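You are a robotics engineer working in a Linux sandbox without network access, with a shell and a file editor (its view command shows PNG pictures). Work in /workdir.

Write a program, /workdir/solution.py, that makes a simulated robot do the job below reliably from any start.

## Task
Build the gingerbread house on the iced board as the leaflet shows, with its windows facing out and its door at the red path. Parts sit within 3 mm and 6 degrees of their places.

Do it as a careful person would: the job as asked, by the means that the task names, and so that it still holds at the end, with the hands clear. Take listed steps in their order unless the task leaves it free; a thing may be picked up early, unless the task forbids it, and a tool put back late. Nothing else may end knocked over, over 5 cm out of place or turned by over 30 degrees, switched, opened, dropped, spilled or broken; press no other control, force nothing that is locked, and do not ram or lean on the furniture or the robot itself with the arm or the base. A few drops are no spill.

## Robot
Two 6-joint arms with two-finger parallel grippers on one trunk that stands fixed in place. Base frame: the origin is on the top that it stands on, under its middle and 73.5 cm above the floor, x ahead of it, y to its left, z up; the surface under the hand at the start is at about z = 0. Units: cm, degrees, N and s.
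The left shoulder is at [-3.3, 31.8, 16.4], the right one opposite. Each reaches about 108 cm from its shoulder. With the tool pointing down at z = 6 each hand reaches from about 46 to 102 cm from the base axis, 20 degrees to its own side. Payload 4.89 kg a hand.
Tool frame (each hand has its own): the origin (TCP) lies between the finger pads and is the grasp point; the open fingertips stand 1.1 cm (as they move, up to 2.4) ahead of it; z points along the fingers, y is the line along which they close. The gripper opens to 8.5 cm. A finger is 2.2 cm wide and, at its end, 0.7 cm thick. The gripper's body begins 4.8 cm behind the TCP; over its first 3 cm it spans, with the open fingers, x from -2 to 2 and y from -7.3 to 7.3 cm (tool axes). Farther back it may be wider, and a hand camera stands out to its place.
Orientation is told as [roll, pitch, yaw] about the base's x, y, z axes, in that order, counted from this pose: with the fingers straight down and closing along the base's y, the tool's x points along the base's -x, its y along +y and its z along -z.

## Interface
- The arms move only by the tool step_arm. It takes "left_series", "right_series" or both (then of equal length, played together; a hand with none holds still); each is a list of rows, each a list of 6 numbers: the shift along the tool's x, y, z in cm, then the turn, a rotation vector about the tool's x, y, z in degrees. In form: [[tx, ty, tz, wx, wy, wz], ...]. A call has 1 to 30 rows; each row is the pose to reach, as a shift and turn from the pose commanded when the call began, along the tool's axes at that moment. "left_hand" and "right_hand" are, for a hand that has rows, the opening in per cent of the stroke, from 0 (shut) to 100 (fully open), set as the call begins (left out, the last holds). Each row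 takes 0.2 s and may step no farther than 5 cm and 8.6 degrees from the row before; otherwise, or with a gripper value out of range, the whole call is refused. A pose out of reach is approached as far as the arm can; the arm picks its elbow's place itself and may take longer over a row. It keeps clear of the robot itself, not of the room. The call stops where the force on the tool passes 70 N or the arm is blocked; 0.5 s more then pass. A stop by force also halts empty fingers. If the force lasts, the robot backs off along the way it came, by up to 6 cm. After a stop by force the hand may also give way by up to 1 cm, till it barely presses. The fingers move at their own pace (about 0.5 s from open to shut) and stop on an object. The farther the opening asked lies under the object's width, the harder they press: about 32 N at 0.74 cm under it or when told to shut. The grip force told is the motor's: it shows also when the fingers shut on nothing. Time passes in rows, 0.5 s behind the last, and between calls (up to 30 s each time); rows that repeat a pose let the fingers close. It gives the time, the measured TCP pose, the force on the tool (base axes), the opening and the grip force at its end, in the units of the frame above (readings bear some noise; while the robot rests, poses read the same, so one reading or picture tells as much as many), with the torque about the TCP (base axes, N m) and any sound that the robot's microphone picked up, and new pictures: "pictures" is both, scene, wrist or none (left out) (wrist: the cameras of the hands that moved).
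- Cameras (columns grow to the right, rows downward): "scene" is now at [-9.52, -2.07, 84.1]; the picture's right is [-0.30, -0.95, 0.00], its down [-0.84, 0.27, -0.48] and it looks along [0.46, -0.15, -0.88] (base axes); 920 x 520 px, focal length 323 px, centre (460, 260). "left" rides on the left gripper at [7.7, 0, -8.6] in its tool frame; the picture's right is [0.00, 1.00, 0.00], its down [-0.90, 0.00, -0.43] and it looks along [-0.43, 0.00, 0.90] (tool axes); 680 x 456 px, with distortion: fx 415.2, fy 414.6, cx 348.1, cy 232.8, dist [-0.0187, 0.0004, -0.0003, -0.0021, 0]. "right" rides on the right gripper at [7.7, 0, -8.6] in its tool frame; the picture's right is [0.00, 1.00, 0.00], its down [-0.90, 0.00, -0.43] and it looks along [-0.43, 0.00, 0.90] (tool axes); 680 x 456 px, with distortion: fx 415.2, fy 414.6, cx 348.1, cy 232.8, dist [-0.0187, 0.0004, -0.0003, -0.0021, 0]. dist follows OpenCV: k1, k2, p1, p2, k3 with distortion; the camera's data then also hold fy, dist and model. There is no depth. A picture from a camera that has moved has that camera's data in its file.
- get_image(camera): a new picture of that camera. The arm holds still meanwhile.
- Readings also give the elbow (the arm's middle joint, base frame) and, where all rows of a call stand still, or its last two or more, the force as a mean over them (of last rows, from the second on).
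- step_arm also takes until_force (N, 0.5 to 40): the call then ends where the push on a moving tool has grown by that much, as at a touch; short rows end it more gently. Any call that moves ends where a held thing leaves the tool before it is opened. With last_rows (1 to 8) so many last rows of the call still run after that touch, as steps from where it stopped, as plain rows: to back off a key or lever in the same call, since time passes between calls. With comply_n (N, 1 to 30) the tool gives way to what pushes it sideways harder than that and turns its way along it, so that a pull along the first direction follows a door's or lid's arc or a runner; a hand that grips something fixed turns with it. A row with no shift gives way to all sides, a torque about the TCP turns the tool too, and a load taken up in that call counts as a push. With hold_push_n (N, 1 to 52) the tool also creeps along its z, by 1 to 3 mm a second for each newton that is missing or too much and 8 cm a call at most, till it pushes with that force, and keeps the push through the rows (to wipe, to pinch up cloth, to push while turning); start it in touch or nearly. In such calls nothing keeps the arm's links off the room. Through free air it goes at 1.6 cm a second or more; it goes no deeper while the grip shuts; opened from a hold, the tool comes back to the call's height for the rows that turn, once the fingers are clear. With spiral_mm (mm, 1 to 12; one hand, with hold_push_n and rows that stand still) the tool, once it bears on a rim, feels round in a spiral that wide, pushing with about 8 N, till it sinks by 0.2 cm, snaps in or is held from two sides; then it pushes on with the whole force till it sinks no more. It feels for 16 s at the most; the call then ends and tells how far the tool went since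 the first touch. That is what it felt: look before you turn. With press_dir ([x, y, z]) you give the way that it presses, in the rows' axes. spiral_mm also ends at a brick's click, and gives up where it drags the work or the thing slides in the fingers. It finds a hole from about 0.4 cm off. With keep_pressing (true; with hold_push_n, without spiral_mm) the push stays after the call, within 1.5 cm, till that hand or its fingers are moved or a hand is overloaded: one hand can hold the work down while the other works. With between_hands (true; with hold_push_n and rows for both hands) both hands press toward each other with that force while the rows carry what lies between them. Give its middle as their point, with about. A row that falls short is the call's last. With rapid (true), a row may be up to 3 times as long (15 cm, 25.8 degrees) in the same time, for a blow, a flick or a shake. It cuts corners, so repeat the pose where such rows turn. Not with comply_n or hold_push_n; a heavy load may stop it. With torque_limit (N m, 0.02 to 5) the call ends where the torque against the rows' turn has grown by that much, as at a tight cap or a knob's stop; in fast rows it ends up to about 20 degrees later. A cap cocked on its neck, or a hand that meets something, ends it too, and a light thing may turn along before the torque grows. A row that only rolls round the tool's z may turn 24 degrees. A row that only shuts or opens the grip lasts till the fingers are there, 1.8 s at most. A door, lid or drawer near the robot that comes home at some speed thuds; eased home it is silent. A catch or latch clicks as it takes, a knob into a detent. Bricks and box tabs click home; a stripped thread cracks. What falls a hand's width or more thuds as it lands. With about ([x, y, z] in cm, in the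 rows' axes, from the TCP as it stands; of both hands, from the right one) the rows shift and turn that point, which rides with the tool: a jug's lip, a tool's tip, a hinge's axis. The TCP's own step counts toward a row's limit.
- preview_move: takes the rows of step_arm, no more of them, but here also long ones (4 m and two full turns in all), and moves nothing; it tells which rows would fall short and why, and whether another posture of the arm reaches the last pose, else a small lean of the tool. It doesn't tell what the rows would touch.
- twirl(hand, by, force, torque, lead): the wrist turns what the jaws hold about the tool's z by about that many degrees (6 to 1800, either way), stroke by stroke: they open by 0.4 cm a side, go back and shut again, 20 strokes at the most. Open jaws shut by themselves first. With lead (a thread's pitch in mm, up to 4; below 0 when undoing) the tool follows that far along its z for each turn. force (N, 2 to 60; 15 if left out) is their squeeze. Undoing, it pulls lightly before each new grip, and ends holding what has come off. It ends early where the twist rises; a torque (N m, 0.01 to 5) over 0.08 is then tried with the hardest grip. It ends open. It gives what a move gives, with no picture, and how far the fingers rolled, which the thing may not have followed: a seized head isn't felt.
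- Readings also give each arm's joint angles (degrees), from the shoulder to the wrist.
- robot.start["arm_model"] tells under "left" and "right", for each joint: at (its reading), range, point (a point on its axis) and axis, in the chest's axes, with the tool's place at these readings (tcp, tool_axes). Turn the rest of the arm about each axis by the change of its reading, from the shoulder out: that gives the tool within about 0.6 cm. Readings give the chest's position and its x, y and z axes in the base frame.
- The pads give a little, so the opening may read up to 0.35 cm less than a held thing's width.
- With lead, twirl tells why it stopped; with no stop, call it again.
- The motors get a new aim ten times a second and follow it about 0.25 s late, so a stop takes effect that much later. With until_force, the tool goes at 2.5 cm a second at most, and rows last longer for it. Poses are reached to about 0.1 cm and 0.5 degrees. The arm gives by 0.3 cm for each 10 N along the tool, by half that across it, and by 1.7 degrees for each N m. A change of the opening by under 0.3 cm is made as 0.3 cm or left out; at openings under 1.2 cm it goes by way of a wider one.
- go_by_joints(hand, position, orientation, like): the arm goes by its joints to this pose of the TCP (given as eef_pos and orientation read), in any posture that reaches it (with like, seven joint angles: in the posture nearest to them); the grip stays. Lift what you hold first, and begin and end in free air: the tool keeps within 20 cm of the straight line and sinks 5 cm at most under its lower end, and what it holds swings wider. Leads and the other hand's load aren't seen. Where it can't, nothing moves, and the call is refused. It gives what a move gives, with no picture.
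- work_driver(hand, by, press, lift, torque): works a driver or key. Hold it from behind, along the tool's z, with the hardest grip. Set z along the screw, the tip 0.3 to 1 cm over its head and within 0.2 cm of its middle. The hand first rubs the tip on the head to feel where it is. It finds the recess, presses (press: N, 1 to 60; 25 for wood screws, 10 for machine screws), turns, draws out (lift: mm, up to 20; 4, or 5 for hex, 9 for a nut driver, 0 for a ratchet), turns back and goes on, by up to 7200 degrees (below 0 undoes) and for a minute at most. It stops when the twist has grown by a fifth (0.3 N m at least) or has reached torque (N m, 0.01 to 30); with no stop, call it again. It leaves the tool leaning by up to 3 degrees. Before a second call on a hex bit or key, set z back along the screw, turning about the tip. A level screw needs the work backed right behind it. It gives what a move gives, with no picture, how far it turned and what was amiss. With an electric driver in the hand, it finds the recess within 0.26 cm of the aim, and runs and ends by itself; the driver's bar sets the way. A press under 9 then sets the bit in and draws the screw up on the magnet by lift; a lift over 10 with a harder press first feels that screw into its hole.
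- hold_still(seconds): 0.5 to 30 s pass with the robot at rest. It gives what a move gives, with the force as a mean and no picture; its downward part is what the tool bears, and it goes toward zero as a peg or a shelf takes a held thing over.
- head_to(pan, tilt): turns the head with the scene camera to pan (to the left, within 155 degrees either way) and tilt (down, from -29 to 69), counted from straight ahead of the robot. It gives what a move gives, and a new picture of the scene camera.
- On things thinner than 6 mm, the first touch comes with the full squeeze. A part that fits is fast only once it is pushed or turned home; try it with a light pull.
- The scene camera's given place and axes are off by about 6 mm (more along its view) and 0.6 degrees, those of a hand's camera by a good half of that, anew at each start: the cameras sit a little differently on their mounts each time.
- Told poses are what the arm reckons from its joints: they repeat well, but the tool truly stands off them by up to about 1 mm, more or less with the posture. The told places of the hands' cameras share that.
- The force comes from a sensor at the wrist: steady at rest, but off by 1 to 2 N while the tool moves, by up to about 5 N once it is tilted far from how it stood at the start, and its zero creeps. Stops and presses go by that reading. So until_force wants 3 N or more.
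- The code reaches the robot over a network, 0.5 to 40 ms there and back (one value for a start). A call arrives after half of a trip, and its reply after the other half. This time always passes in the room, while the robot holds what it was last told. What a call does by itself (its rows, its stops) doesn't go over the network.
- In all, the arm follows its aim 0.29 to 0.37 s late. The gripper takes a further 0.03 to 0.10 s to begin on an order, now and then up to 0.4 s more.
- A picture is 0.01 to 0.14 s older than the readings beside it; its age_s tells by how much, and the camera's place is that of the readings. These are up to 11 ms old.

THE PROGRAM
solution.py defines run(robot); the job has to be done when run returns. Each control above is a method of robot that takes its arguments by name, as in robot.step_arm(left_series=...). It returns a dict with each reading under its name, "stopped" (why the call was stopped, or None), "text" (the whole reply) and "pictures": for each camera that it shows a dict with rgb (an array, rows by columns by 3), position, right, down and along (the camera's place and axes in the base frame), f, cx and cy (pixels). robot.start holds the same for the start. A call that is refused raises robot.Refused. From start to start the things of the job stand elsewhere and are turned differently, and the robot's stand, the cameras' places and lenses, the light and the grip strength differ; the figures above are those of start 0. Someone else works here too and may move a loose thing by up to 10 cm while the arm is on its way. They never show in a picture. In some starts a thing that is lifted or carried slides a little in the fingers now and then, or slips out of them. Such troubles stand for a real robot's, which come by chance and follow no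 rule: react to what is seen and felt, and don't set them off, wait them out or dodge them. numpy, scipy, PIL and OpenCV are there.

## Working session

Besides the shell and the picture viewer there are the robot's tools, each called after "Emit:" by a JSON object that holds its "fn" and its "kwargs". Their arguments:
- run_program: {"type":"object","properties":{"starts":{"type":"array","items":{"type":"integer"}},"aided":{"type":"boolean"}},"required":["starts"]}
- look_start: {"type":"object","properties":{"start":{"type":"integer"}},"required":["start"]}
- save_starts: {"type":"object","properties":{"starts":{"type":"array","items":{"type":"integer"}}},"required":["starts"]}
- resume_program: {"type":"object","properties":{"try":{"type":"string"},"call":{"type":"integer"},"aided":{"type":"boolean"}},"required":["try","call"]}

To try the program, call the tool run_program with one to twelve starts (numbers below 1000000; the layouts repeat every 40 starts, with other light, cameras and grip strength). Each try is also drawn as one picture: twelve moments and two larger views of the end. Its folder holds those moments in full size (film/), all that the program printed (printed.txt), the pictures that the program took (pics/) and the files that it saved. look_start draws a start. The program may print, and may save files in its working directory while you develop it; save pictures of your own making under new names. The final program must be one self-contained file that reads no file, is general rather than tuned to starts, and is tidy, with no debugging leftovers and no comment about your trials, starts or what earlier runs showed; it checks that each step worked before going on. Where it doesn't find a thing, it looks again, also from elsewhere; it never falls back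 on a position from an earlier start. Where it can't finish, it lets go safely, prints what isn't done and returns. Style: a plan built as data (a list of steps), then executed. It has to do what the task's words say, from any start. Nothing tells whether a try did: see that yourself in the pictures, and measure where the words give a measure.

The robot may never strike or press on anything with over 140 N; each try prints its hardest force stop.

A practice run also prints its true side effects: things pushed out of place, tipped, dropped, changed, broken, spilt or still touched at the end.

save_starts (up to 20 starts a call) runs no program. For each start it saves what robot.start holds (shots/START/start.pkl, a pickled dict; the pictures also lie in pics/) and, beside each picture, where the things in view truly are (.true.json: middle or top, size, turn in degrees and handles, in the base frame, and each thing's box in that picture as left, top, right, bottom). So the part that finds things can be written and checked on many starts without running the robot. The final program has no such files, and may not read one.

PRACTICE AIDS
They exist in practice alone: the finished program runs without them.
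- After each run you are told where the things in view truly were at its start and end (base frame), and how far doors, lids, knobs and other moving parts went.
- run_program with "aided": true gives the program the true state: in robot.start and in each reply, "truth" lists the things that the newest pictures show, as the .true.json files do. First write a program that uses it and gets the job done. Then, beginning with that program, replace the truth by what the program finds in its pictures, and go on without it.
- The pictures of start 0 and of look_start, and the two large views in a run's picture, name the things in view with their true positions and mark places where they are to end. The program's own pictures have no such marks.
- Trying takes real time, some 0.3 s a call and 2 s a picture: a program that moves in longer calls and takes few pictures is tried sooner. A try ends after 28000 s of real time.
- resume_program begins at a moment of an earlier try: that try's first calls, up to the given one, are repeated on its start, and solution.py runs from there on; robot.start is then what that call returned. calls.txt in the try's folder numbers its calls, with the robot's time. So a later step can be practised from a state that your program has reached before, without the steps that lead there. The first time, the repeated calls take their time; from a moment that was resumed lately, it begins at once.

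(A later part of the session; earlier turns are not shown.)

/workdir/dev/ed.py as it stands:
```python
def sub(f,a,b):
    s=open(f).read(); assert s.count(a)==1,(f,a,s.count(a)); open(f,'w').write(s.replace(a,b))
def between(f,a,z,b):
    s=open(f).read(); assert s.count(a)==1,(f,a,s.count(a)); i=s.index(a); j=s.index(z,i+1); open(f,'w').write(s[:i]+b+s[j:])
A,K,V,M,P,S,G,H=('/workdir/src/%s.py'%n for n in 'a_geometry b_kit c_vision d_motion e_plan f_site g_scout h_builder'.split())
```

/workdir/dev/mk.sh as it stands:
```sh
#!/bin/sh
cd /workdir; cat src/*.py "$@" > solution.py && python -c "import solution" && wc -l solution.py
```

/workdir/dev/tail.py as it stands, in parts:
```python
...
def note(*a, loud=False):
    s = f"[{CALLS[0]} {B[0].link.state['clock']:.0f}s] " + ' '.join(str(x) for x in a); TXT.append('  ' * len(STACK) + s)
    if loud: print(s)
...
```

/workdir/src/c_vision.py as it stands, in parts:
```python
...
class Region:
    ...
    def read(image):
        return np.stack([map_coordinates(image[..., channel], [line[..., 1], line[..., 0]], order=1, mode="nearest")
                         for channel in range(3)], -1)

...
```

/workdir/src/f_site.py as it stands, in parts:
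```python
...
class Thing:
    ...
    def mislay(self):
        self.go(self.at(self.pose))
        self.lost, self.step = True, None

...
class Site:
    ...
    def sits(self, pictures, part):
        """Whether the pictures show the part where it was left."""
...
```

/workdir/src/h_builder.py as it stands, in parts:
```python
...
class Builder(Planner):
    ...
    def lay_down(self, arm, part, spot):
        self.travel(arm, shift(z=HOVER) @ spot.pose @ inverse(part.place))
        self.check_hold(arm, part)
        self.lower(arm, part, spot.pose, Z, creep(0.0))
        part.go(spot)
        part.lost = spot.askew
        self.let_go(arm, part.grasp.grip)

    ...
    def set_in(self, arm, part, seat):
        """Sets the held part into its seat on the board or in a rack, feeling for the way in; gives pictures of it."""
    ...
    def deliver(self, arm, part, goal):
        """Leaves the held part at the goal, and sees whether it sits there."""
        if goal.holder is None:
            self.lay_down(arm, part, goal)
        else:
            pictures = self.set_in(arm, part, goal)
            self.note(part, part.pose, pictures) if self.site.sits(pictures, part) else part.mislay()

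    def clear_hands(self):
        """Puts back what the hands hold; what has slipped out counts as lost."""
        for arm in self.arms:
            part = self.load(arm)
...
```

```bash
cd /workdir && python - <<'E'
exec(open('/workdir/dev/ed.py').read())
sub(H,'''        if goal.holder is None:
            self.lay_down(arm, part, goal)
        else:
            pictures = self.set_in(arm, part, goal)
            self.note(part, part.pose, pictures) if self.site.sits(pictures, part) else part.mislay()
''','''        if goal.holder is None:
            self.lay_down(arm, part, goal)
            return
        pictures = self.set_in(arm, part, goal)
        if self.site.sits(pictures, part):
            self.note(part, part.pose, pictures)
        else:
            part.mislay()
''')
E
dev/mk.sh dev/tail.py; cat src/g_scout.py src/f_site.py
```

```text
2261 solution.py


# -------------------------------------------------------- getting about, looking

class Scout:
    """Moves the arms about the site, one at a time, and finds what is on it."""

    def __init__(self, robot):
        self.link, self.site = Link(robot), Site()
        self.arms = [Arm(self.link, side) for side in ("left", "right")]

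    @property
    def board(self):
        return self.site.all(BOARD)[0]

    def other(self, arm):
        return self.arms[arm is self.arms[0]]

    def load(self, arm):
        return next(iter(self.site.on(arm)), None)

    def space(self, arm, but=None, parked=True):
        """The arm's room, with the other arm parked or where it is."""
        other = self.other(arm)
        body = other.body(PARKED[other.side] if parked else other.joints) + [0, 0, 0, 1]
        body[:7, 3] += 0.3                  # the robot itself keeps well off its bases
        return Space(arm.linkage, self.site.keep_out() + self.site.blocks(but), np.vstack([MAST, body]))

    def drive(self, arm, joints, width=None, look=False, space=None):
        """Moves the arm by a free way, which it gives; the fingers go to the given opening where they have room."""
        part = self.load(arm)
        load = None if part is None else load_balls(part.shape, part.place)
        space, change = space or self.space(arm, part, parked=False), width is not None and abs(width - arm.width) > 0.3
        if change and space.gap(arm.joints, width)[0] > 1:
            arm.grip(width)
            change = False
        way = space.route(arm.joints, joints, arm.width, load, arm.trail)
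        if way is None:
            raise Setback(f"found no free way for the {arm.side} arm")
        arm.trail = []
        if not arm.follow(arm.sweep(way), look=look and not change):
            raise Setback(f"the {arm.side} arm was stopped on its way")
        if change:
            arm.grip(width, look)
        return way

    def park(self, arm):
        if np.abs(arm.joints - PARKED[arm.side]).max() > 3 and self.load(arm) is None:
            self.drive(arm, np.array(PARKED[arm.side], float))

    def make_room(self, arm):
        """Parks the other arm; if this one is in its way, this one goes first."""
        try:
            self.park(self.other(arm))
        except Setback:
            self.park(arm)
            self.park(self.other(arm))

    def travel(self, arm, tool, width=None):
        """Brings the tool there, with the other arm out of the way, and takes a picture."""
        self.make_room(arm)
        self.drive(arm, arm.linkage.joints(tool)[0], width, look=True)
        return arm.picture()

    def effort(self, arm, joints):
        """About how long it takes to get there, in tens of seconds."""
        other = self.other(arm)
        return (span(joints - arm.joints) + span(other.joints - PARKED[other.side])) / 200

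    def views(self, arm, spots, distance, tilts=(0, -20, 20), space=None):
        """(effort, tool) for the free poses from which the arm's camera has one of the spots in its middle."""
        aim = pose(-apply(arm.mount, distance * Z))
        tools = np.array([pose(spot) @ turn(Z, yaw) @ pose(axes=DOWN) @ turn(Y, tilt) @ aim
                          for spot, yaw, tilt in product(spots, range(0, 360, 30), tilts)])
        joints = arm.linkage.joints(tools)
        free = (space or self.space(arm)).gap(joints, STROKE) > 2
        return list(zip(self.effort(arm, joints[free]), tools[free]))

    def sees(self, arm, tool, points, but=None):
        """Which of the points the camera would show, past the things and the robot."""
        camera, other = tool @ arm.mount, self.other(arm)
        ahead = apply(inverse(camera), points)
        seen = (np.abs(ahead[:, 0]) < 0.7 * ahead[:, 2]) & (np.abs(ahead[:, 1] / ahead[:, 2] + 0.15) < 0.3)
        if seen.any():
            sight = np.linspace(points[seen], np.broadcast_to(camera[:3, 3], points[seen].shape), 12, axis=1)[:, 1:-3]
            sight = np.concatenate([sight, np.zeros((*sight.shape[:2], 1))], 2)
            limbs = [limb[0] for limb in arm.linkage.balls(arm.linkage.joints(tool))[1:3]]
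            robot = np.vstack([MAST, other.body(PARKED[other.side]), *limbs])
            seen[seen] = (ball_gap(sight, robot) > 1) & (block_gap(sight, self.site.blocks(but)) > 0)
        return seen

    def look_at(self, thing, distance, tilts=(0, -20, 20)):
        """A picture of the thing from the handiest place that shows it, else None."""
        return next(iter(self.look_round(thing, apply(thing.pose, thing.shape.spot), distance, tilts, 1)), None)

    def look_round(self, thing, spot, distance, tilts, count):
        """Pictures of a spot, from directions that differ as much as the room allows."""
        options, chosen = [], []
        for farther in (1, 1.3, 1.7):
            options += [(effort + 4 * farther, arm, tool) for arm in self.arms if self.load(arm) is None
                        for effort, tool in self.views(arm, [spot], farther * distance, tilts)
                        if self.sees(arm, tool, spot[None] + 2 * Z, thing)[0]]
            if len(options) >= 4 * count - 3:
                break
        sides = [unit((tool @ arm.mount)[:3, 3] - spot) for _, arm, tool in options]
        for _ in range(min(count, len(options))):
            chosen.append(max(set(range(len(options))) - set(chosen), key=lambda index: min(
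                [8 * np.linalg.norm(sides[index] - sides[old]) for old in chosen], default=0) - options[index][0]))
        return [self.travel(*options[index][1:], STROKE)
                for index in sorted(chosen, key=lambda index: options[index][1] is not options[chosen[0]][1])]

    def confirm(self, thing, distance, tilts=(0, -20, 20)):
        """Takes a better look at what may be a thing; gives it with its new mark."""
        picture = self.look_at(thing, distance, tilts)
        return (thing, 0.0) if picture is None else self.site.spot(picture, thing.shape, thing.around(14))

    def relocate(self, thing):
        """Looks from farther off for a thing that is not where it was."""
        picture = self.look_at(thing, 34)
        if picture is None or not self.site.refind(picture, thing):
            thing.lost = thing.kind is not None
            raise Setback("something is not where it was")

    def retrieve(self, part):
        """Finds a part that has fallen or gone: by looking round its last place, then round anything unexplained."""
        for spot in chain([part.middle], self.leads(part)):
            part.put(pose(spot - part.middle) @ part.pose)
            pictures = self.look_round(part, np.r_[spot[:2], np.clip(spot[2] - 2, 1, 8)], 30, (5, -15, -30), 4)
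            place, mark = self.site.seek(pictures, part) if pictures else (None, 0)
            if mark > 0.3:
                return self.note(part, place, pictures)
        raise Setback(f"did not find the {part.kind.name}")

    def leads(self, part):
        """Spots of the kit's area where pictures show the part's colours and nothing known explains them."""
        tried = []
        for picture in self.scout(self.site.area(), 6):
            spots = picture.on_level(Surprise(picture, self.site.scene(), self.site.area()).patches(part.shape), 1.5)
            spots = spots[::len(spots) // 500 + 1]
            for old in tried:
                spots = spots[np.linalg.norm(spots - old, axis=1) > 7]
            crowd = (np.linalg.norm(spots[:, None] - spots, axis=2) < 3).sum(1)
            if crowd.max(initial=0) > 20:
                tried.append(spots[crowd.argmax()])
                yield tried[-1]

    def note(self, part, place, pictures):
        """Takes down where a part is seen: in its seat, in a rack, lying as it came, or askew."""
        part.go(Thing(part.shape, place, askew=True))
        part.pictures = pictures
        spots = [(spot, step) for step in self.site.undone() if step.kind is part.kind for spot in self.site.seats(step)]
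        for spot, step in spots + [(spot, None) for spot in self.site.slots(part)]:
            if (part.offset(spot.pose) < TOLERANCE).all():
                part.go(spot)
                part.step = step
                return
            if (part.offset(spot.pose) < (spot.depth + 0.8, 16)).all():
                part.depth = spot.depth
        if part.shape is LOLLIPOP and not part.depth:
            part.place = levelled(place)

    def scout(self, region, count=9):
        """Pictures of the region, each of what has been seen least so far."""
        cells = region.grid(4, 1.0)
        worth = np.ones(len(cells))
        for _ in range(count):
            options = [(effort, arm, tool) for arm in self.arms
                       for effort, tool in self.views(arm, region.grid(12), 42)]
            options = options[::len(options) // 150 + 1]
            if not options:
                return
            seen = [self.sees(arm, tool, cells) for _, arm, tool in options]
            best = np.argmax([worth[shown].sum() / (2 + option[0]) for shown, option in zip(seen, options)])
            worth[seen[best]] *= 0.1
            yield self.travel(*options[best][1:], STROKE)

    def find_bench(self):
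        """Clears the head's view and finds the plate rack, from which the bench is laid out."""
        for arm in self.arms:
            arm.follow(arm.line(shift(z=max(0, 42 - arm.tool[2, 3])) @ arm.tool))
        for arm in self.arms:
            self.park(arm)
        ahead = Region(np.eye(4), (10, -70), (62, 45))
        overviews = (Picture(self.link.call("head_to", pan=pan, tilt=tilt)["pictures"]["scene"])
                     for pan, tilt in ((-25, 58), (10, 50), (-55, 50)))
        for picture in chain(overviews, self.scout(ahead)):
            rack, mark = self.site.spot(picture, PLATE_RACK, ahead)
            if mark > 0.3:
                self.site.bench = rack.pose
                rack, mark = self.confirm(rack, 40, (0, -20))
            self.site.bench = None
            if mark > 0.38:
                self.site.bench = pose(rack.pose[:3, 3] * [1, 1, 0]) @ turn(Z, heading(rack.pose))
                return self.site.add(rack)
        raise Setback("found no rack with the walls and gables")

    def take_stock(self):
        """Looks over the kit's area till everything is found."""
        pictures = self.scout(self.site.area())
        while self.site.missing():
            picture = next(pictures, None)
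            if picture is None:
                raise Setback("did not find all of the kit")
            for shape in self.site.missing():
                thing, mark = self.site.spot(picture, shape, self.site.area())
                if 0.2 < mark < 0.45 and BOARD not in self.site.missing():
                    thing, mark = self.confirm(thing, *((48, (-20, -35)) if shape is LEAFLET else (26,)))
                    mark += 0.07
                if mark >= 0.45:
                    self.site.add(thing)

    def calibrate(self, arm):
        """Finds how the camera truly sits on the hand, from varied views of the board or the plate rack."""
        for model in (self.board, self.site.all(PLATE_RACK)[0]):
            spots = apply(model.pose, np.c_[rectangle(4.5, 3.5), np.full(4, 2)])
            options = [tool for _, tool in sorted(self.views(arm, spots, 24), key=lambda view: view[0])]
            if len(options) >= 12:
                break
        else:
            return
        tools = options[:1]
        while len(tools) < 6:
            tools.append(max(options, key=lambda tool: min(np.dot(apart(tool, old), [4, 1]) for old in tools)))
        tools.sort(key=lambda tool: arm.linkage.joints(tool)[0, 5] * np.sign(-arm.joints[5]))
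        pictures = [self.travel(arm, tool, STROKE) for tool in tools]
        if model is self.board:
            model.place = max((model.place, model.place @ turn(Z, 180)), key=partial(path_shown, pictures))
        flat = pose(model.pose[:3, 3] * [1, 1, 0]) @ turn(Z, heading(model.pose))
        fit = fit_views(self.site.whole(model), pictures,
                        lambda row: [(flat @ from_row(row[:6]), each.tool @ arm.mount @ from_row(row[6:]))
                                     for each in pictures],
                        (1, 1, 0.06, 0.1, 0.1, 3, 0.4, 0.4, 0.4, 0.5, 0.5, 0.5), 1.2, self.site.scene(model))
        if fit.share < 0.5:
            self.relocate(model)
            raise Setback("the views of the board disagree")
        model.place, arm.mount = flat @ from_row(fit.values[:6]), arm.mount @ from_row(fit.values[6:])
        arm.calibrated = True
        for thing in self.site.on(None):
            for picture in thing.pictures:
                if picture.arm is arm and thing is not model:
                    picture.camera = picture.tool @ arm.mount
                    self.site.refind(picture, thing)

    def prepare(self):
        """Makes sure that the bench and the kit are known and that the cameras are calibrated."""
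        if self.site.bench is None:
            self.find_bench()
        self.take_stock()
        for arm in sorted(self.arms, key=lambda arm: self.effort(arm, arm.joints)):
            if not arm.calibrated:
                self.calibrate(arm)
        lost = [part for part in self.site.things if part.lost]
        for part in lost:
            self.retrieve(part)
        if any(part.step is None for part in lost):         # it may have struck others as it fell
            self.inspect()

    def inspect(self):
        """Looks round the house, and more closely at any part that does not seem to sit right any more."""
        parts = self.site.exposed()
        pictures = self.look_round(self.board, apply(self.board.pose, 5 * Z), 30, (-15, -30), 4) if parts else []
        for picture in pictures[:1]:
            self.site.refind(picture, self.board)
        pictures = [self.site.aligned(picture, self.board) for picture in pictures]
        for part in parts:
            if not self.site.sits(pictures, part):
                part.mislay()
                self.retrieve(part)


# ------------------------------------------------------------------ the site

@dataclass(eq=False)
class Thing:
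    """A thing on the site, or a place for one."""
    shape: Shape
    place: np.ndarray               # its pose, counted from its holder's if it has one
    holder: object = None           # a rack, the board or an arm
    kind: Kind = None
    depth: float = 0.0              # how far it sticks in its holder
    askew: bool = False             # it may lie or lean in any way
    pictures: list = field(default_factory=list)        # that show it where it is
    lost: bool = False              # it has fallen somewhere near its pose
    step: Step = None               # the step that it has fulfilled
    grasp: Grasp = None             # by which it is held
    home: object = None             # the place that it was taken from

    @property
    def pose(self):
        return self.place if self.holder is None else self.holder.pose @ self.place

    @property
    def middle(self):
        return apply(self.pose, corners(self.shape)).mean(0)

    @property
    def way_out(self):
        return self.pose[:3, 2] if self.depth else Z

    def around(self, reach):
        return Region(pose(self.middle), (-reach, -reach), (reach, reach))

    def at(self, place, holder=None, depth=0.0):
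        """A place for this thing."""
        return Thing(self.shape, place, holder, self.kind, depth)

    def go(self, spot):
        self.place, self.holder, self.depth = spot.place, spot.holder, spot.depth
        self.askew, self.pictures, self.lost = spot.askew, [], False

    def mislay(self):
        self.go(self.at(self.pose))
        self.lost, self.step = True, None

    def put(self, place):
        self.place = place if self.holder is None else inverse(self.holder.pose) @ place

    def offset(self, place):
        """How far its middle lies from where this pose would have it, and by what angle it is turned."""
        angle = apart(self.pose, place)[1]
        if self.shape is LOLLIPOP:
            angle = np.degrees(np.arccos(min(self.pose[:3, 2] @ place[:3, 2], 1)))
        return np.array([np.linalg.norm(apply(place @ inverse(self.pose), self.middle) - self.middle), angle])


def levelled(place):
    """The lollipop looks alike all round its stick: the same pose, with its x axis level."""
    level = unit(np.cross(Z, place[:3, 2]))
    return pose(place[:3, 3], np.c_[level, np.cross(place[:3, 2], level), place[:3, 2]])


class Site:
    """What is known of the things on the table."""

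    def __init__(self):
        self.things, self.bench = [], None

    def all(self, shape):
        return [thing for thing in self.things if thing.shape is shape]

    def on(self, holder):
        return [thing for thing in self.things if thing.holder is holder]

    def whole(self, thing):
        return loaded(thing.shape, [(part.shape, part.place) for part in self.on(thing)])

    def scene(self, but=None):
        return [(thing.shape.solids, thing.pose) for thing in self.things
                if not thing.lost and (but is None or but not in (thing, thing.holder))]

    def blocks(self, but=None):
        """The room that the other things take, with a reserve round those whose place is less sure."""
        blocks = []
        for thing in self.things:
            if thing is not but:
                loose = thing.holder is None and thing.kind is not None
                reserve, measure = (0.6, 2.0) if thing.shape is LEAFLET else (2 if thing.lost else 0.2 * loose, 1.0)
                blocks += [(low - reserve, high + reserve, thing.pose @ frame, measure)
                           for low, high, frame in thing.shape.blocks]
        return blocks

    def keep_out(self):
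        if self.bench is None:
            return [(np.array(low), np.array(high), np.eye(4), 1.0) for low, high in UNSEEN_ROOM]
        boxes = KEEP_OUT if self.all(LEAFLET) else KEEP_OUT + [UNSEEN_LEAFLET]
        return [(np.array(low), np.array(high), self.bench, 1.0) for low, high in boxes]

    def area(self):
        return Region(self.bench, *KIT_AREA)

    def rests(self, shape):
        """The poses, at the origin, in which a thing may stand or lie on the table."""
        if shape is LEAFLET:
            return [turn(Z, heading(self.bench) + yaw) for yaw in (0, -15, 15)]
        rest = next((step.kind.rest for step in PLAN if step.kind.shape is shape), np.eye(4))
        return [turn(Z, yaw) @ rest for yaw in np.arange(0, shape.period, 20)]

    def missing(self):
        """The shapes still to be found, the large ones first."""
        wanted = [PLATE_RACK, BOARD, LEAFLET, TREE_RACK]
        wanted += [step.kind.shape for step in PLAN if step.kind.rest is not None]
        for thing in self.things:
            if thing.shape in wanted:
                wanted.remove(thing.shape)
        return wanted

    def spot(self, picture, shape, region):
        """The likeliest thing of this shape that is not yet known, and how well the picture bears it out."""
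        whole = loaded(shape, [(kind.shape, slot) for kind, slot in SLOTS.get(shape, [])])
        place, mark = identify(picture, whole, self.rests(shape), region, self.scene())
        kind = next((step.kind for step in PLAN if step.kind.shape is shape), None)
        return Thing(shape, place, kind=kind, pictures=[picture]), mark

    def add(self, thing):
        self.things += [thing] + [Thing(kind.shape, slot, thing, kind, SLOT_DEPTH)
                                  for kind, slot in SLOTS.get(thing.shape, [])]

    def exposed(self):
        """The parts that are set and that no other locks in."""
        done = [thing for thing in self.things if thing.step is not None]
        return [part for part in done if part.step.layer == max(other.step.layer for other in done)]

    def seats(self, step):
        return [Thing(step.kind.shape, seat, self.all(BOARD)[0], step.kind, step.depth) for seat in step.seats]

    def undone(self):
        return [step for step in PLAN if all(thing.step is not step for thing in self.things)]

    def slots(self, part):
        """The free places in the racks for this part."""
        return [part.at(slot, rack, SLOT_DEPTH) for rack in self.things for kind, slot in SLOTS.get(rack.shape, [])
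                if kind is part.kind
                and all(apart(slot, other.place)[0] > 1 for other in self.on(rack) if other is not part)]

    def measure(self, pictures, thing, doubt, slacks, start=None, pivot=None):
        """The thing's pose as the pictures show it near where it should be, and the share of its borders found."""
        start, best = thing.pose if start is None else start, (None, -1)
        for slack in slacks:
            place, fit = fit_pose(self.whole(thing), pictures, start, doubt, slack, self.scene(thing), pivot)
            best = (place, fit.share) if fit.share > best[1] + 0.05 else best
            if best[1] > 0.65:
                break
        return best

    def aligned(self, picture, holder):
        """The picture, with its camera's place set right by where it shows the board or rack."""
        seen, share = self.measure([picture], holder, (0.15, 0.15, 0.12, 0.15, 0.15, 0.3), (0.3,))
        picture = copy(picture)
        if share > 0.42:
            picture.camera = holder.pose @ inverse(seen) @ picture.camera
        return picture

    def sits(self, pictures, part):
        """Whether the pictures show the part where it was left."""
        foot = pose(apply(part.pose, corners(part.shape)[:, 2].min() * Z))
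        if part.shape is LOLLIPOP:
            place, share = trace(part.shape, pictures, part.pose, foot, (0, 0, 0.35, 14, 14, 0), self.scene(part))
        else:
            place, share = self.measure(pictures, part, (0.12, 0.12, 0.3, 4, 4, 2), (0.4, 1.0), pivot=foot)
            each = [self.measure([picture], part, np.repeat([0.03, 0.3], 3), (0.1,), place)[1] for picture in pictures]
            share = min(share, sorted(each)[-2:][0] + 0.1)
        return len(pictures) > 1 and share > 0.55 and (part.offset(place) < TOLERANCE).all()

    def refind(self, picture, thing):
        """Follows a thing that stands or lies on the table to where the picture shows it; tells whether it does."""
        rest = np.eye(4) if thing.kind is None else thing.kind.rest
        level = shift(*thing.pose[:2, 3]) @ turn(Z, heading(thing.pose @ inverse(rest))) @ rest
        tilt = 5 if thing.shape is LOLLIPOP else 0.2
        place, share = self.measure([picture], thing, (0.4, 0.4, 0.06, tilt, tilt, 3), (0.25, 0.6, 1.4), level)
        if share < 0.45:
            place, mark = identify(picture, self.whole(thing), self.rests(thing.shape), thing.around(13), self.scene(thing))
            if mark < 0.38:
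                return False
        thing.place = levelled(place) if thing.shape is LOLLIPOP else place
        return True

    def seek(self, pictures, part):
        """The likeliest pose of a part that may lie in any way, and from 0 to 1 how well the pictures bear it out."""
        scene = self.scene(part)
        spots = self.slots(part) + [self.seats(step)[0] for step in PLAN if step.kind is part.kind]
        hints = [part.pose] + [spot.pose for spot in spots if part.offset(spot.pose)[0] < 9]
        found = [vouch(pictures, part.shape, place, scene) for place in hints]
        if max(mark for _, mark in found) < 0.6:
            solid = [(low, high, thing.pose @ frame) for thing in self.things for low, high, frame in thing.shape.blocks
                     if thing is not part and not thing.lost]
            views = [Surprise(picture, scene, self.area()) for picture in pictures]
            found += [vouch(pictures, part.shape, place, scene)
                      for place in guesses(views, part.shape, Clearance(part.middle, solid))]
        place, mark = max(found, key=lambda pair: pair[1])
        if part.shape is LOLLIPOP:          # its stick hardly shows by its colour
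            place, _ = trace(part.shape, pictures, place, place, (0.15, 0.15, 0.15, 18, 18, 0), scene)
        return place, mark
```

Emit:
{"fn": "run_program", "kwargs": {"starts": [3,6,13,15,7,9], "aided": true}}

```text
start 3: the program ran to its end; ended at 701 s after 217 calls; force stops 0; side effects: none; picture: runs/034_start3/film.png
truly, at the start (base frame, cm): iced stone board middle [35.0, -9.7, 1.1], turned -91.0 degrees; gingerbread wall middle [23.5, 11.5, 3.4], turned -90.0 degrees; gingerbread wall middle [29.5, 11.5, 3.4], turned -90.0 degrees; door gable middle [35.5, 11.5, 5.9], turned -90.0 degrees; window gable middle [41.5, 11.5, 6.6], turned -90.0 degrees; gingerbread roof middle [3.9, -29.3, 1.1], turned -106.0 degrees; gingerbread roof middle [30.4, -34.1, 1.1], turned 169.0 degrees; pink ridge wafer middle [16.6, -15.3, 0.8], turned -88.0 degrees; red chimney middle [13.6, -8.9, 1.5], turned 167.0 degrees; biscuit tree middle [43.5, -35.5, 3.7], turned -90.0 degrees; biscuit tree middle [43.5, -28.7, 3.7], turned -90.0 degrees; orange lollipop middle [56.3, -39.7, 1.2], turned 155.0 degrees; gingerbread leaflet middle [57.4, -11.5, 13.3], turned -91.0 degrees; black round brush middle [38.0, 31.0, 6.9], turned -90.0 degrees
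truly, at the end (base frame, cm): iced stone board middle [35.0, -9.7, 1.1], turned -91.0 degrees; gingerbread wall middle [35.0, -6.1, 4.4], turned 180.0 degrees; gingerbread wall middle [34.9, -13.3, 4.4], turned 0.0 degrees; door gable middle [31.0, -9.7, 6.9], turned -91.0 degrees; window gable middle [38.9, -9.7, 7.6], turned 89.0 degrees; gingerbread roof middle [34.9, -13.9, 8.9], turned -90.0 degrees; gingerbread roof middle [35.0, -5.6, 8.9], turned 90.0 degrees; pink ridge wafer middle [16.6, -15.3, 0.8], turned -88.0 degrees; red chimney middle [13.6, -8.9, 1.5], turned 167.0 degrees; biscuit tree middle [43.5, -35.5, 3.7], turned -90.0 degrees; biscuit tree middle [43.5, -28.7, 3.7], turned -90.0 degrees; orange lollipop middle [56.3, -39.7, 1.2], turned 155.0 degrees; black round brush middle [38.0, 31.0, 6.9], turned -90.0 degrees; pink round brush middle [38.0, 36.0, 6.9], turned -90.0 degrees
left wall: the right arm was stopped on its way.
left roof: the left arm was stopped on its way.
right roof: found no way to reach the roof.
right roof: found no way to reach the roof.
right roof: found no way to reach the roof.
right roof: found no way to reach the roof.
right roof: found no way to reach the roof.
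right roof: found no way to reach the roof.
right roof: found no way to reach the roof.
right roof: found no way to reach the roof.
right roof: found no way to reach the roof.
right roof: found no way to reach the roof.
right roof: found no way to reach the roof.
Not done: right roof, ridge wafer, chimney, left tree, right tree, lollipop.
VERDICT ['ridge wafer off 22.11 tilt 0 yaw 3', 'chimney off 28.30 tilt 0 yaw 12', 'left tree off 30.89 tilt 0 yaw 1', 'right tree off 11.47 tilt 0 yaw 1', 'lollipop off 34.80 tilt 95 yaw 0']
calls 217 clock 701.3 cpu 77

start 6: the program ran to its end; ended at 937 s after 342 calls; force stops 0; side effects: none; picture: runs/034_start6/film.png
truly, at the start (base frame, cm): iced stone board middle [40.7, -17.0, 1.1], turned -91.0 degrees; gingerbread wall middle [28.5, 6.5, 3.4], turned -90.0 degrees; gingerbread wall middle [34.5, 6.5, 3.4], turned -90.0 degrees; door gable middle [40.5, 6.5, 5.9], turned -90.0 degrees; window gable middle [46.5, 6.5, 6.6], turned -90.0 degrees; gingerbread roof middle [22.3, -28.8, 1.1], turned -138.0 degrees; gingerbread roof middle [38.9, -38.1, 1.1], turned 179.0 degrees; pink ridge wafer middle [13.8, -8.6, 0.8], turned -68.0 degrees; biscuit tree middle [48.5, -40.5, 3.7], turned -90.0 degrees; biscuit tree middle [48.5, -33.7, 3.7], turned -90.0 degrees; gingerbread leaflet middle [62.9, -16.0, 13.3], turned -90.0 degrees; black round brush middle [43.0, 26.0, 6.9], turned -90.0 degrees; pink round brush middle [43.0, 31.0, 6.9], turned -90.0 degrees
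truly, at the end (base frame, cm): iced stone board middle [40.7, -17.0, 1.1], turned -91.0 degrees; gingerbread wall middle [40.8, -13.4, 4.4], turned 178.0 degrees; gingerbread wall middle [40.6, -20.6, 4.4], turned -2.0 degrees; door gable middle [36.7, -16.8, 6.9], turned -92.0 degrees; window gable middle [44.7, -17.0, 7.6], turned 88.0 degrees; gingerbread roof middle [40.6, -21.1, 8.9], turned -91.0 degrees; gingerbread roof middle [40.8, -12.8, 8.9], turned 89.0 degrees; pink ridge wafer middle [40.6, -16.9, 11.7], turned -91.0 degrees; red chimney middle [44.6, -17.0, 13.9], turned 179.0 degrees; biscuit tree middle [43.5, -26.1, 4.7], turned -91.0 degrees; biscuit tree middle [36.3, -7.9, 4.7], turned -91.0 degrees; orange lollipop middle [34.7, -25.4, 4.1], turned -158.0 degrees; black round brush middle [43.0, 26.0, 6.9], turned -90.0 degrees; pink round brush middle [43.0, 31.0, 6.9], turned -90.0 degrees; red paint pot middle [33.0, 31.5, 1.2], turned -90.0 degrees
VERDICT OK
calls 342 clock 937.1 cpu 73

start 13: the program ran to its end; ended at 942 s after 318 calls; force stops 0; side effects: none; picture: runs/034_start13/film.png
truly, at the start (base frame, cm): iced stone board middle [34.9, -10.5, 1.1], turned -94.0 degrees; gingerbread wall middle [23.5, 11.5, 3.4], turned -90.0 degrees; gingerbread wall middle [29.5, 11.5, 3.4], turned -90.0 degrees; door gable middle [35.5, 11.5, 5.9], turned -90.0 degrees; window gable middle [41.5, 11.5, 6.6], turned -90.0 degrees; gingerbread roof middle [11.4, -28.8, 1.1], turned 62.0 degrees; gingerbread roof middle [24.2, -32.9, 1.1], turned -170.0 degrees; pink ridge wafer middle [18.6, -12.4, 0.8], turned 6.0 degrees; red chimney middle [16.2, 7.8, 1.5], turned -71.0 degrees; biscuit tree middle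 [43.5, -35.5, 3.7], turned -90.0 degrees; biscuit tree middle [43.5, -28.7, 3.7], turned -90.0 degrees; orange lollipop middle [34.7, -34.4, 1.2], turned 156.0 degrees; gingerbread leaflet middle [57.3, -23.7, 13.3], turned -90.0 degrees; black round brush middle [38.0, 31.0, 6.9], turned -90.0 degrees
truly, at the end (base frame, cm): iced stone board middle [34.9, -10.5, 1.1], turned -94.0 degrees; gingerbread wall middle [35.1, -6.9, 4.4], turned 176.0 degrees; gingerbread wall middle [34.7, -14.0, 4.4], turned -4.0 degrees; door gable middle [30.9, -10.2, 6.9], turned -93.0 degrees; window gable middle [38.9, -10.8, 7.6], turned 86.0 degrees; gingerbread roof middle [34.7, -14.6, 8.9], turned -94.0 degrees; gingerbread roof middle [35.2, -6.4, 8.9], turned 86.0 degrees; pink ridge wafer middle [34.9, -10.5, 11.7], turned -94.0 degrees; red chimney middle [38.8, -10.8, 13.9], turned 177.0 degrees; biscuit tree middle [37.3, -19.6, 4.7], turned -94.0 degrees; biscuit tree middle [31.0, -1.2, 4.7], turned -94.0 degrees; orange lollipop middle [28.6, -18.6, 4.1], turned -100.0 degrees; black round brush middle [38.0, 31.0, 6.9], turned -90.0 degrees; pink round brush middle [38.0, 36.0, 6.9], turned -90.0 degrees
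left roof: the roof slipped out of the fingers.
VERDICT OK
calls 318 clock 942.4 cpu 80

start 15: the program ran to its end; ended at 636 s after 181 calls; force stops 0; side effects: none; picture: runs/034_start15/film.png
truly, at the start (base frame, cm): iced stone board middle [41.7, -14.9, 1.1], turned -89.0 degrees; gingerbread wall middle [28.5, 6.5, 3.4], turned -90.0 degrees; gingerbread wall middle [34.5, 6.5, 3.4], turned -90.0 degrees; door gable middle [40.5, 6.5, 5.9], turned -90.0 degrees; window gable middle [46.5, 6.5, 6.6], turned -90.0 degrees; gingerbread roof middle [17.4, -31.1, 1.1], turned -146.0 degrees; gingerbread roof middle [34.4, -37.9, 1.1], turned 173.0 degrees; pink ridge wafer middle [20.2, -9.3, 0.8], turned 138.0 degrees; red chimney middle [41.4, -40.2, 1.5], turned -59.0 degrees; biscuit tree middle [48.5, -40.5, 3.7], turned -90.0 degrees; biscuit tree middle [48.5, -33.7, 3.7], turned -90.0 degrees; gingerbread leaflet middle [63.0, -15.4, 13.3], turned -90.0 degrees; black round brush middle [43.0, 26.0, 6.9], turned -90.0 degrees; pink round brush middle [43.0, 31.0, 6.9], turned -90.0 degrees
truly, at the end (base frame, cm): iced stone board middle [41.7, -14.9, 1.1], turned -89.0 degrees; gingerbread wall middle [41.7, -11.4, 4.4], turned -179.0 degrees; gingerbread wall middle [41.8, -18.6, 4.4], turned 1.0 degrees; door gable middle [37.7, -15.0, 6.9], turned -89.0 degrees; window gable middle [45.7, -14.9, 7.6], turned 91.0 degrees; gingerbread roof middle [41.8, -19.1, 8.9], turned -89.0 degrees; gingerbread roof middle [41.8, -10.8, 8.9], turned 91.0 degrees; pink ridge wafer middle [20.2, -9.3, 0.8], turned 138.0 degrees; red chimney middle [41.4, -40.2, 1.5], turned -59.0 degrees; biscuit tree middle [48.5, -40.5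, 3.7], turned -90.0 degrees; biscuit tree middle [48.5, -33.7, 3.7], turned -90.0 degrees; orange lollipop middle [21.9, -43.0, 1.2], turned -77.0 degrees; pink round brush middle [43.0, 31.0, 6.9], turned -90.0 degrees; black round brush middle [43.0, 26.0, 6.9], turned -90.0 degrees; red paint pot middle [33.0, 31.5, 1.2], turned -90.0 degrees
left wall: did not find all of the kit.
right roof: found no way to reach the roof.
right roof: found no way to reach the roof.
right roof: found no way to reach the roof.
right roof: found no way to reach the roof.
right roof: found no way to reach the roof.
right roof: found no way to reach the roof.
right roof: found no way to reach the roof.
right roof: found no way to reach the roof.
right roof: found no way to reach the roof.
right roof: found no way to reach the roof.
right roof: found no way to reach the roof.
Not done: right roof, ridge wafer, chimney, left tree, right tree, lollipop.
VERDICT ['ridge wafer off 24.75 tilt 0 yaw 47', 'chimney off 28.60 tilt 0 yaw 30', 'left tree off 30.01 tilt 0 yaw 1', 'right tree off 10.55 tilt 0 yaw 1', 'lollipop off 24.26 tilt 95 yaw 0']
calls 181 clock 636.3 cpu 95

start 7: the program ran to its end; ended at 1347 s after 465 calls; force stops 0; side effects: none; picture: runs/034_start7/film.png
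truly, at the start (base frame, cm): iced stone board middle [36.3, -39.4, 1.1], turned -88.0 degrees; gingerbread wall middle [23.5, -18.5, 3.4], turned -90.0 degrees; gingerbread wall middle [29.5, -18.5, 3.4], turned -90.0 degrees; door gable middle [35.5, -18.5, 5.9], turned -90.0 degrees; window gable middle [41.5, -18.5, 6.6], turned -90.0 degrees; gingerbread roof middle [11.9, -64.9, 1.1], turned -108.0 degrees; gingerbread roof middle [32.9, -71.0, 1.1], turned 160.0 degrees; pink ridge wafer middle [19.8, -40.5, 0.8], turned -5.0 degrees; red chimney middle [17.1, -22.0, 1.5], turned 16.0 degrees; biscuit tree middle [43.5, -65.5, 3.7], turned -90.0 degrees; biscuit tree middle [43.5, -58.7, 3.7], turned -90.0 degrees; black round brush middle [38.0, 1.0, 6.9], turned -90.0 degrees; pink round brush middle [38.0, 6.0, 6.9], turned -90.0 degrees; red paint pot middle [28.0, 6.5, 1.2], turned -90.0 degrees; paint set leaflet middle [57.9, 25.0, 13.3], turned -90.0 degrees; blue paint pot middle [20.5, 6.5, 1.2], turned -90.0 degrees
truly, at the end (base frame, cm): iced stone board middle [36.3, -39.4, 1.1], turned -88.0 degrees; gingerbread wall middle [36.2, -35.9, 4.4], turned -178.0 degrees; gingerbread wall middle [36.4, -43.1, 4.4], turned 2.0 degrees; door gable middle [32.3, -39.6, 6.9], turned -88.0 degrees; window gable middle [40.3, -39.3, 7.6], turned 92.0 degrees; gingerbread roof middle [36.5, -43.6, 8.9], turned -88.0 degrees; gingerbread roof middle [36.2, -35.3, 8.9], turned 92.0 degrees; pink ridge wafer middle [36.3, -39.4, 11.7], turned 92.0 degrees; red chimney middle [40.3, -39.2, 13.9], turned -88.0 degrees; biscuit tree middle [39.5, -48.3, 4.7], turned -88.0 degrees; biscuit tree middle [31.4, -30.6, 4.7], turned -88.0 degrees; orange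 lollipop middle [30.8, -48.1, 4.1], turned 67.0 degrees; paint set leaflet middle [57.9, 25.0, 13.3], turned -90.0 degrees; paint stand middle [33.2, 25.0, 1.5], turned -90.0 degrees; pink round brush middle [38.0, 6.0, 6.9], turned -90.0 degrees
lollipop: the fingers found no hold on the lollipop.
lollipop: something is not where it was.
lollipop: the lollipop does not go in.
VERDICT OK
calls 465 clock 1347.2 cpu 137

start 9: the program ran to its end; ended at 885 s after 329 calls; force stops 0; side effects: none; picture: runs/034_start9/film.png
truly, at the start (base frame, cm): iced stone board middle [42.1, -56.9, 1.1], turned -89.0 degrees; gingerbread wall middle [28.5, -33.5, 3.4], turned -90.0 degrees; gingerbread wall middle [34.5, -33.5, 3.4], turned -90.0 degrees; door gable middle [40.5, -33.5, 5.9], turned -90.0 degrees; window gable middle [46.5, -33.5, 6.6], turned -90.0 degrees; gingerbread roof middle [19.6, -83.0, 1.1], turned -138.0 degrees; gingerbread roof middle [17.1, -67.1, 1.1], turned 118.0 degrees; red chimney middle [30.1, -86.5, 1.5], turned -107.0 degrees; biscuit tree middle [48.5, -80.5, 3.7], turned -90.0 degrees; biscuit tree middle [48.5, -73.7, 3.7], turned -90.0 degrees; orange lollipop middle [44.5, -81.2, 1.1], turned 20.0 degrees; pink round brush middle [43.0, -9.0, 6.9], turned -90.0 degrees; black round brush middle [43.0, -14.0, 6.9], turned -90.0 degrees; red paint pot middle [33.0, -8.5, 1.2], turned -90.0 degrees; paint stand middle [38.2, 10.0, 1.5], turned -90.0 degrees; blue paint pot middle [25.5, -8.5, 1.2], turned -90.0 degrees
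truly, at the end (base frame, cm): iced stone board middle [42.1, -56.9, 1.1], turned -89.0 degrees; gingerbread wall middle [42.0, -53.3, 4.4], turned -179.0 degrees; gingerbread wall middle [42.1, -60.5, 4.4], turned 1.0 degrees; door gable middle [38.1, -56.9, 6.9], turned -89.0 degrees; window gable middle [46.1, -56.8, 7.6], turned 91.0 degrees; gingerbread roof middle [42.0, -52.8, 8.9], turned 91.0 degrees; gingerbread roof middle [43.7, -63.9, 5.6], turned -88.0 degrees; pink ridge wafer middle [42.2, -56.9, 11.7], turned -89.0 degrees; red chimney middle [46.0, -56.9, 13.9], turned 90.0 degrees; biscuit tree middle [45.8, -81.2, 1.3], turned 9.0 degrees; biscuit tree middle [37.5, -48.1, 4.7], turned -89.0 degrees; orange lollipop middle [43.2, -81.9, 1.1], turned 22.0 degrees; water pot middle [31.5, 36.0, 3.3], turned -90.0 degrees; paint set leaflet middle [62.9, 10.0, 13.3], turned -90.0 degrees
right tree: the tree does not go in.
right tree: found no way to reach the tree.
right tree: found no way to reach the tree.
right tree: found no way to reach the tree.
right tree: found no way to reach the tree.
right tree: found no way to reach the tree.
right tree: found no way to reach the tree.
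right tree: found no way to reach the tree.
right tree: found no way to reach the tree.
right tree: found no way to reach the tree.
right tree: found no way to reach the tree.
right tree: found no way to reach the tree.
Not done: right tree, lollipop.
VERDICT ['right roof off 4.72 tilt 27 yaw 1', 'right tree off 15.72 tilt 86 yaw 82', 'lollipop off 18.04 tilt 90 yaw 0']
calls 329 clock 884.7 cpu 67
```

```bash
cd /workdir && cat dev/tr.sh; for s in 3 15; do echo == $s; grep -n -E "sits|NOTED|SETBACK|retrieve|seek|inspect" runs/034_start$s/trace.txt | cut -c1-220 | head -30; done
```

```text
#!/bin/sh
# trace without the routine lines
grep -v -E "sight  -> True|\] gauge|\] hover|clear_hands|\] take  -> True|measure \( *\) (plate rack|rack|board)|\] sight  [a-z]|identify .*None|\] let_go|f 0\.[012] F|set_in  ->|\] set_in|\] deliver|\] take (left|right)|post_watcher (left|right)|post_watcher  -> (left|right)" runs/$1/trace.txt | sed -e 's/^ *//' -e 's/fit_views whole -> //' -e 's/gingerbread //g' -e 's/measure ( *) //' -e 's/TRUE held off (tool)/TRUE/' -e 's/stopped in row.*force on.*/touch/' -e 's/iced stone //' -e 's/  */ /g' | cut -c1-${2:-150}
== 3
61:      [35 132s] SETBACK in hover the right arm was stopped on its way
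64:  [36 134s] retrieve wall
66:    [44 170s] seek  -> (<35.33,-6.08,1.75 h178.5 t17.9> 0.61) cpu7.5
67:    [44 170s] NOTED wall <35.33,-6.08,1.75 h178.5 t17.9> askew True depth 0.0 (array([ 0.06, -0.02,  0.09]), 179.0, 18)
68:  [44 170s] inspect 
113:    [62 221s] sits ( ) wall -> True 
114:    [62 221s] NOTED wall <35.03,-6.20,1.35 h179.5 t0.1> left wall (array([-0.03,  0.1 ,  0.05]), 180.0, 0)
162:    [82 274s] sits ( ) wall -> True 
163:    [82 274s] NOTED wall <34.92,-13.32,1.35 h-0.6 t0.2> right wall (array([0.09, 0.03, 0.05]), 0.0, 0)
223:    [108 340s] sits ( ) gable -> True 
224:    [108 340s] NOTED gable <38.96,-9.70,1.39 h89.6 t0.1> window gable (array([-0.07, -0.09,  0.06]), 90.0, 0)
275:    [128 392s] sits ( ) gable -> True 
276:    [128 392s] NOTED gable <30.94,-9.64,1.37 h-90.6 t0.2> door gable (array([-0.03, -0.07,  0.03]), -91.0, 0)
303:      [139 423s] SETBACK in hover the left arm was stopped on its way
306:  [140 425s] retrieve roof
309:    [149 456s] seek  -> (<30.74,-34.18,-0.01 h168.4 t1.1> 0.62) cpu6.0
310:    [149 456s] NOTED roof <30.74,-34.18,-0.01 h168.4 t1.1> askew True depth 0.0 (array([-0.02,  0.07,  0.01]), 168.0, 0)
311:  [149 456s] inspect 
322:    [155 484s] sits (   ) gable -> True 
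328:    [155 484s] sits (   ) gable -> True 
375:    [177 550s] sits ( ) roof -> True 
376:    [177 550s] NOTED roof <35.03,-6.31,8.12 h89.3 t39.9> left roof (array([-0.14,  0.  , -0.07]), 90.0, 40)
422:    [199 622s] sits ( ) roof -> False 
425:  [199 622s] retrieve roof
426:    [207 653s] seek  -> (<34.96,-6.32,8.02 h89.8 t40.0> 0.63) cpu1.1
427:    [207 653s] NOTED roof <34.96,-6.32,8.02 h89.8 t40.0> askew True depth 0.0 (array([0.04, 0.01, 0.04]), 90.0, 40)
428:  [207 653s] inspect 
439:    [213 675s] sits (   ) roof -> True 
440:  [213 675s] SETBACK in choose found no way to reach the roof
443:  [213 675s] SETBACK in choose found no way to reach the roof
== 15
87:    [58 235s] sits ( ) wall -> True 
88:    [58 235s] NOTED wall <41.64,-11.40,1.40 h-178.8 t0.2> left wall (array([ 0.06,  0.01, -0.  ]), -179.0, 0)
136:    [78 295s] sits ( ) wall -> True 
137:    [78 295s] NOTED wall <41.79,-18.60,1.31 h0.9 t0.2> right wall (array([0.11, 0.  , 0.09]), 1.0, 0)
189:    [99 358s] sits ( ) gable -> True 
190:    [99 358s] NOTED gable <45.72,-14.86,1.38 h91.0 t0.1> window gable (array([-0.03, -0.03,  0.07]), 91.0, 0)
249:    [124 422s] sits ( ) gable -> True 
250:    [124 422s] NOTED gable <37.77,-15.03,1.35 h-89.0 t0.1> door gable (array([ 0.01, -0.06,  0.05]), -89.0, 0)
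296:    [145 481s] sits ( ) roof -> True 
297:    [145 481s] NOTED roof <41.69,-11.56,8.13 h91.1 t40.0> left roof (array([ 0.02, -0.05, -0.07]), 92.0, 40)
340:    [163 558s] sits () roof -> False 
343:  [163 558s] retrieve roof
345:    [170 582s] seek  -> (<41.74,-11.55,8.06 h90.8 t40.1> 0.70) cpu1.1
346:    [170 582s] NOTED roof <41.74,-11.55,8.06 h90.8 t40.1> askew True depth 0.0 (array([ 0.07,  0.05, -0.  ]), 91.0, 40)
347:  [170 582s] inspect 
358:    [177 612s] sits (   ) roof -> True 
359:  [177 612s] SETBACK in choose found no way to reach the roof
362:  [177 612s] SETBACK in choose found no way to reach the roof
365:  [177 612s] SETBACK in choose found no way to reach the roof
368:  [177 612s] SETBACK in choose found no way to reach the roof
371:  [177 612s] SETBACK in choose found no way to reach the roof
374:  [177 612s] SETBACK in choose found no way to reach the roof
377:  [177 612s] SETBACK in choose found no way to reach the roof
380:  [177 612s] SETBACK in choose found no way to reach the roof
383:  [177 612s] SETBACK in choose found no way to reach the roof
386:  [177 612s] SETBACK in choose found no way to reach the roof
389:  [177 612s] SETBACK in choose found no way to reach the roof
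```

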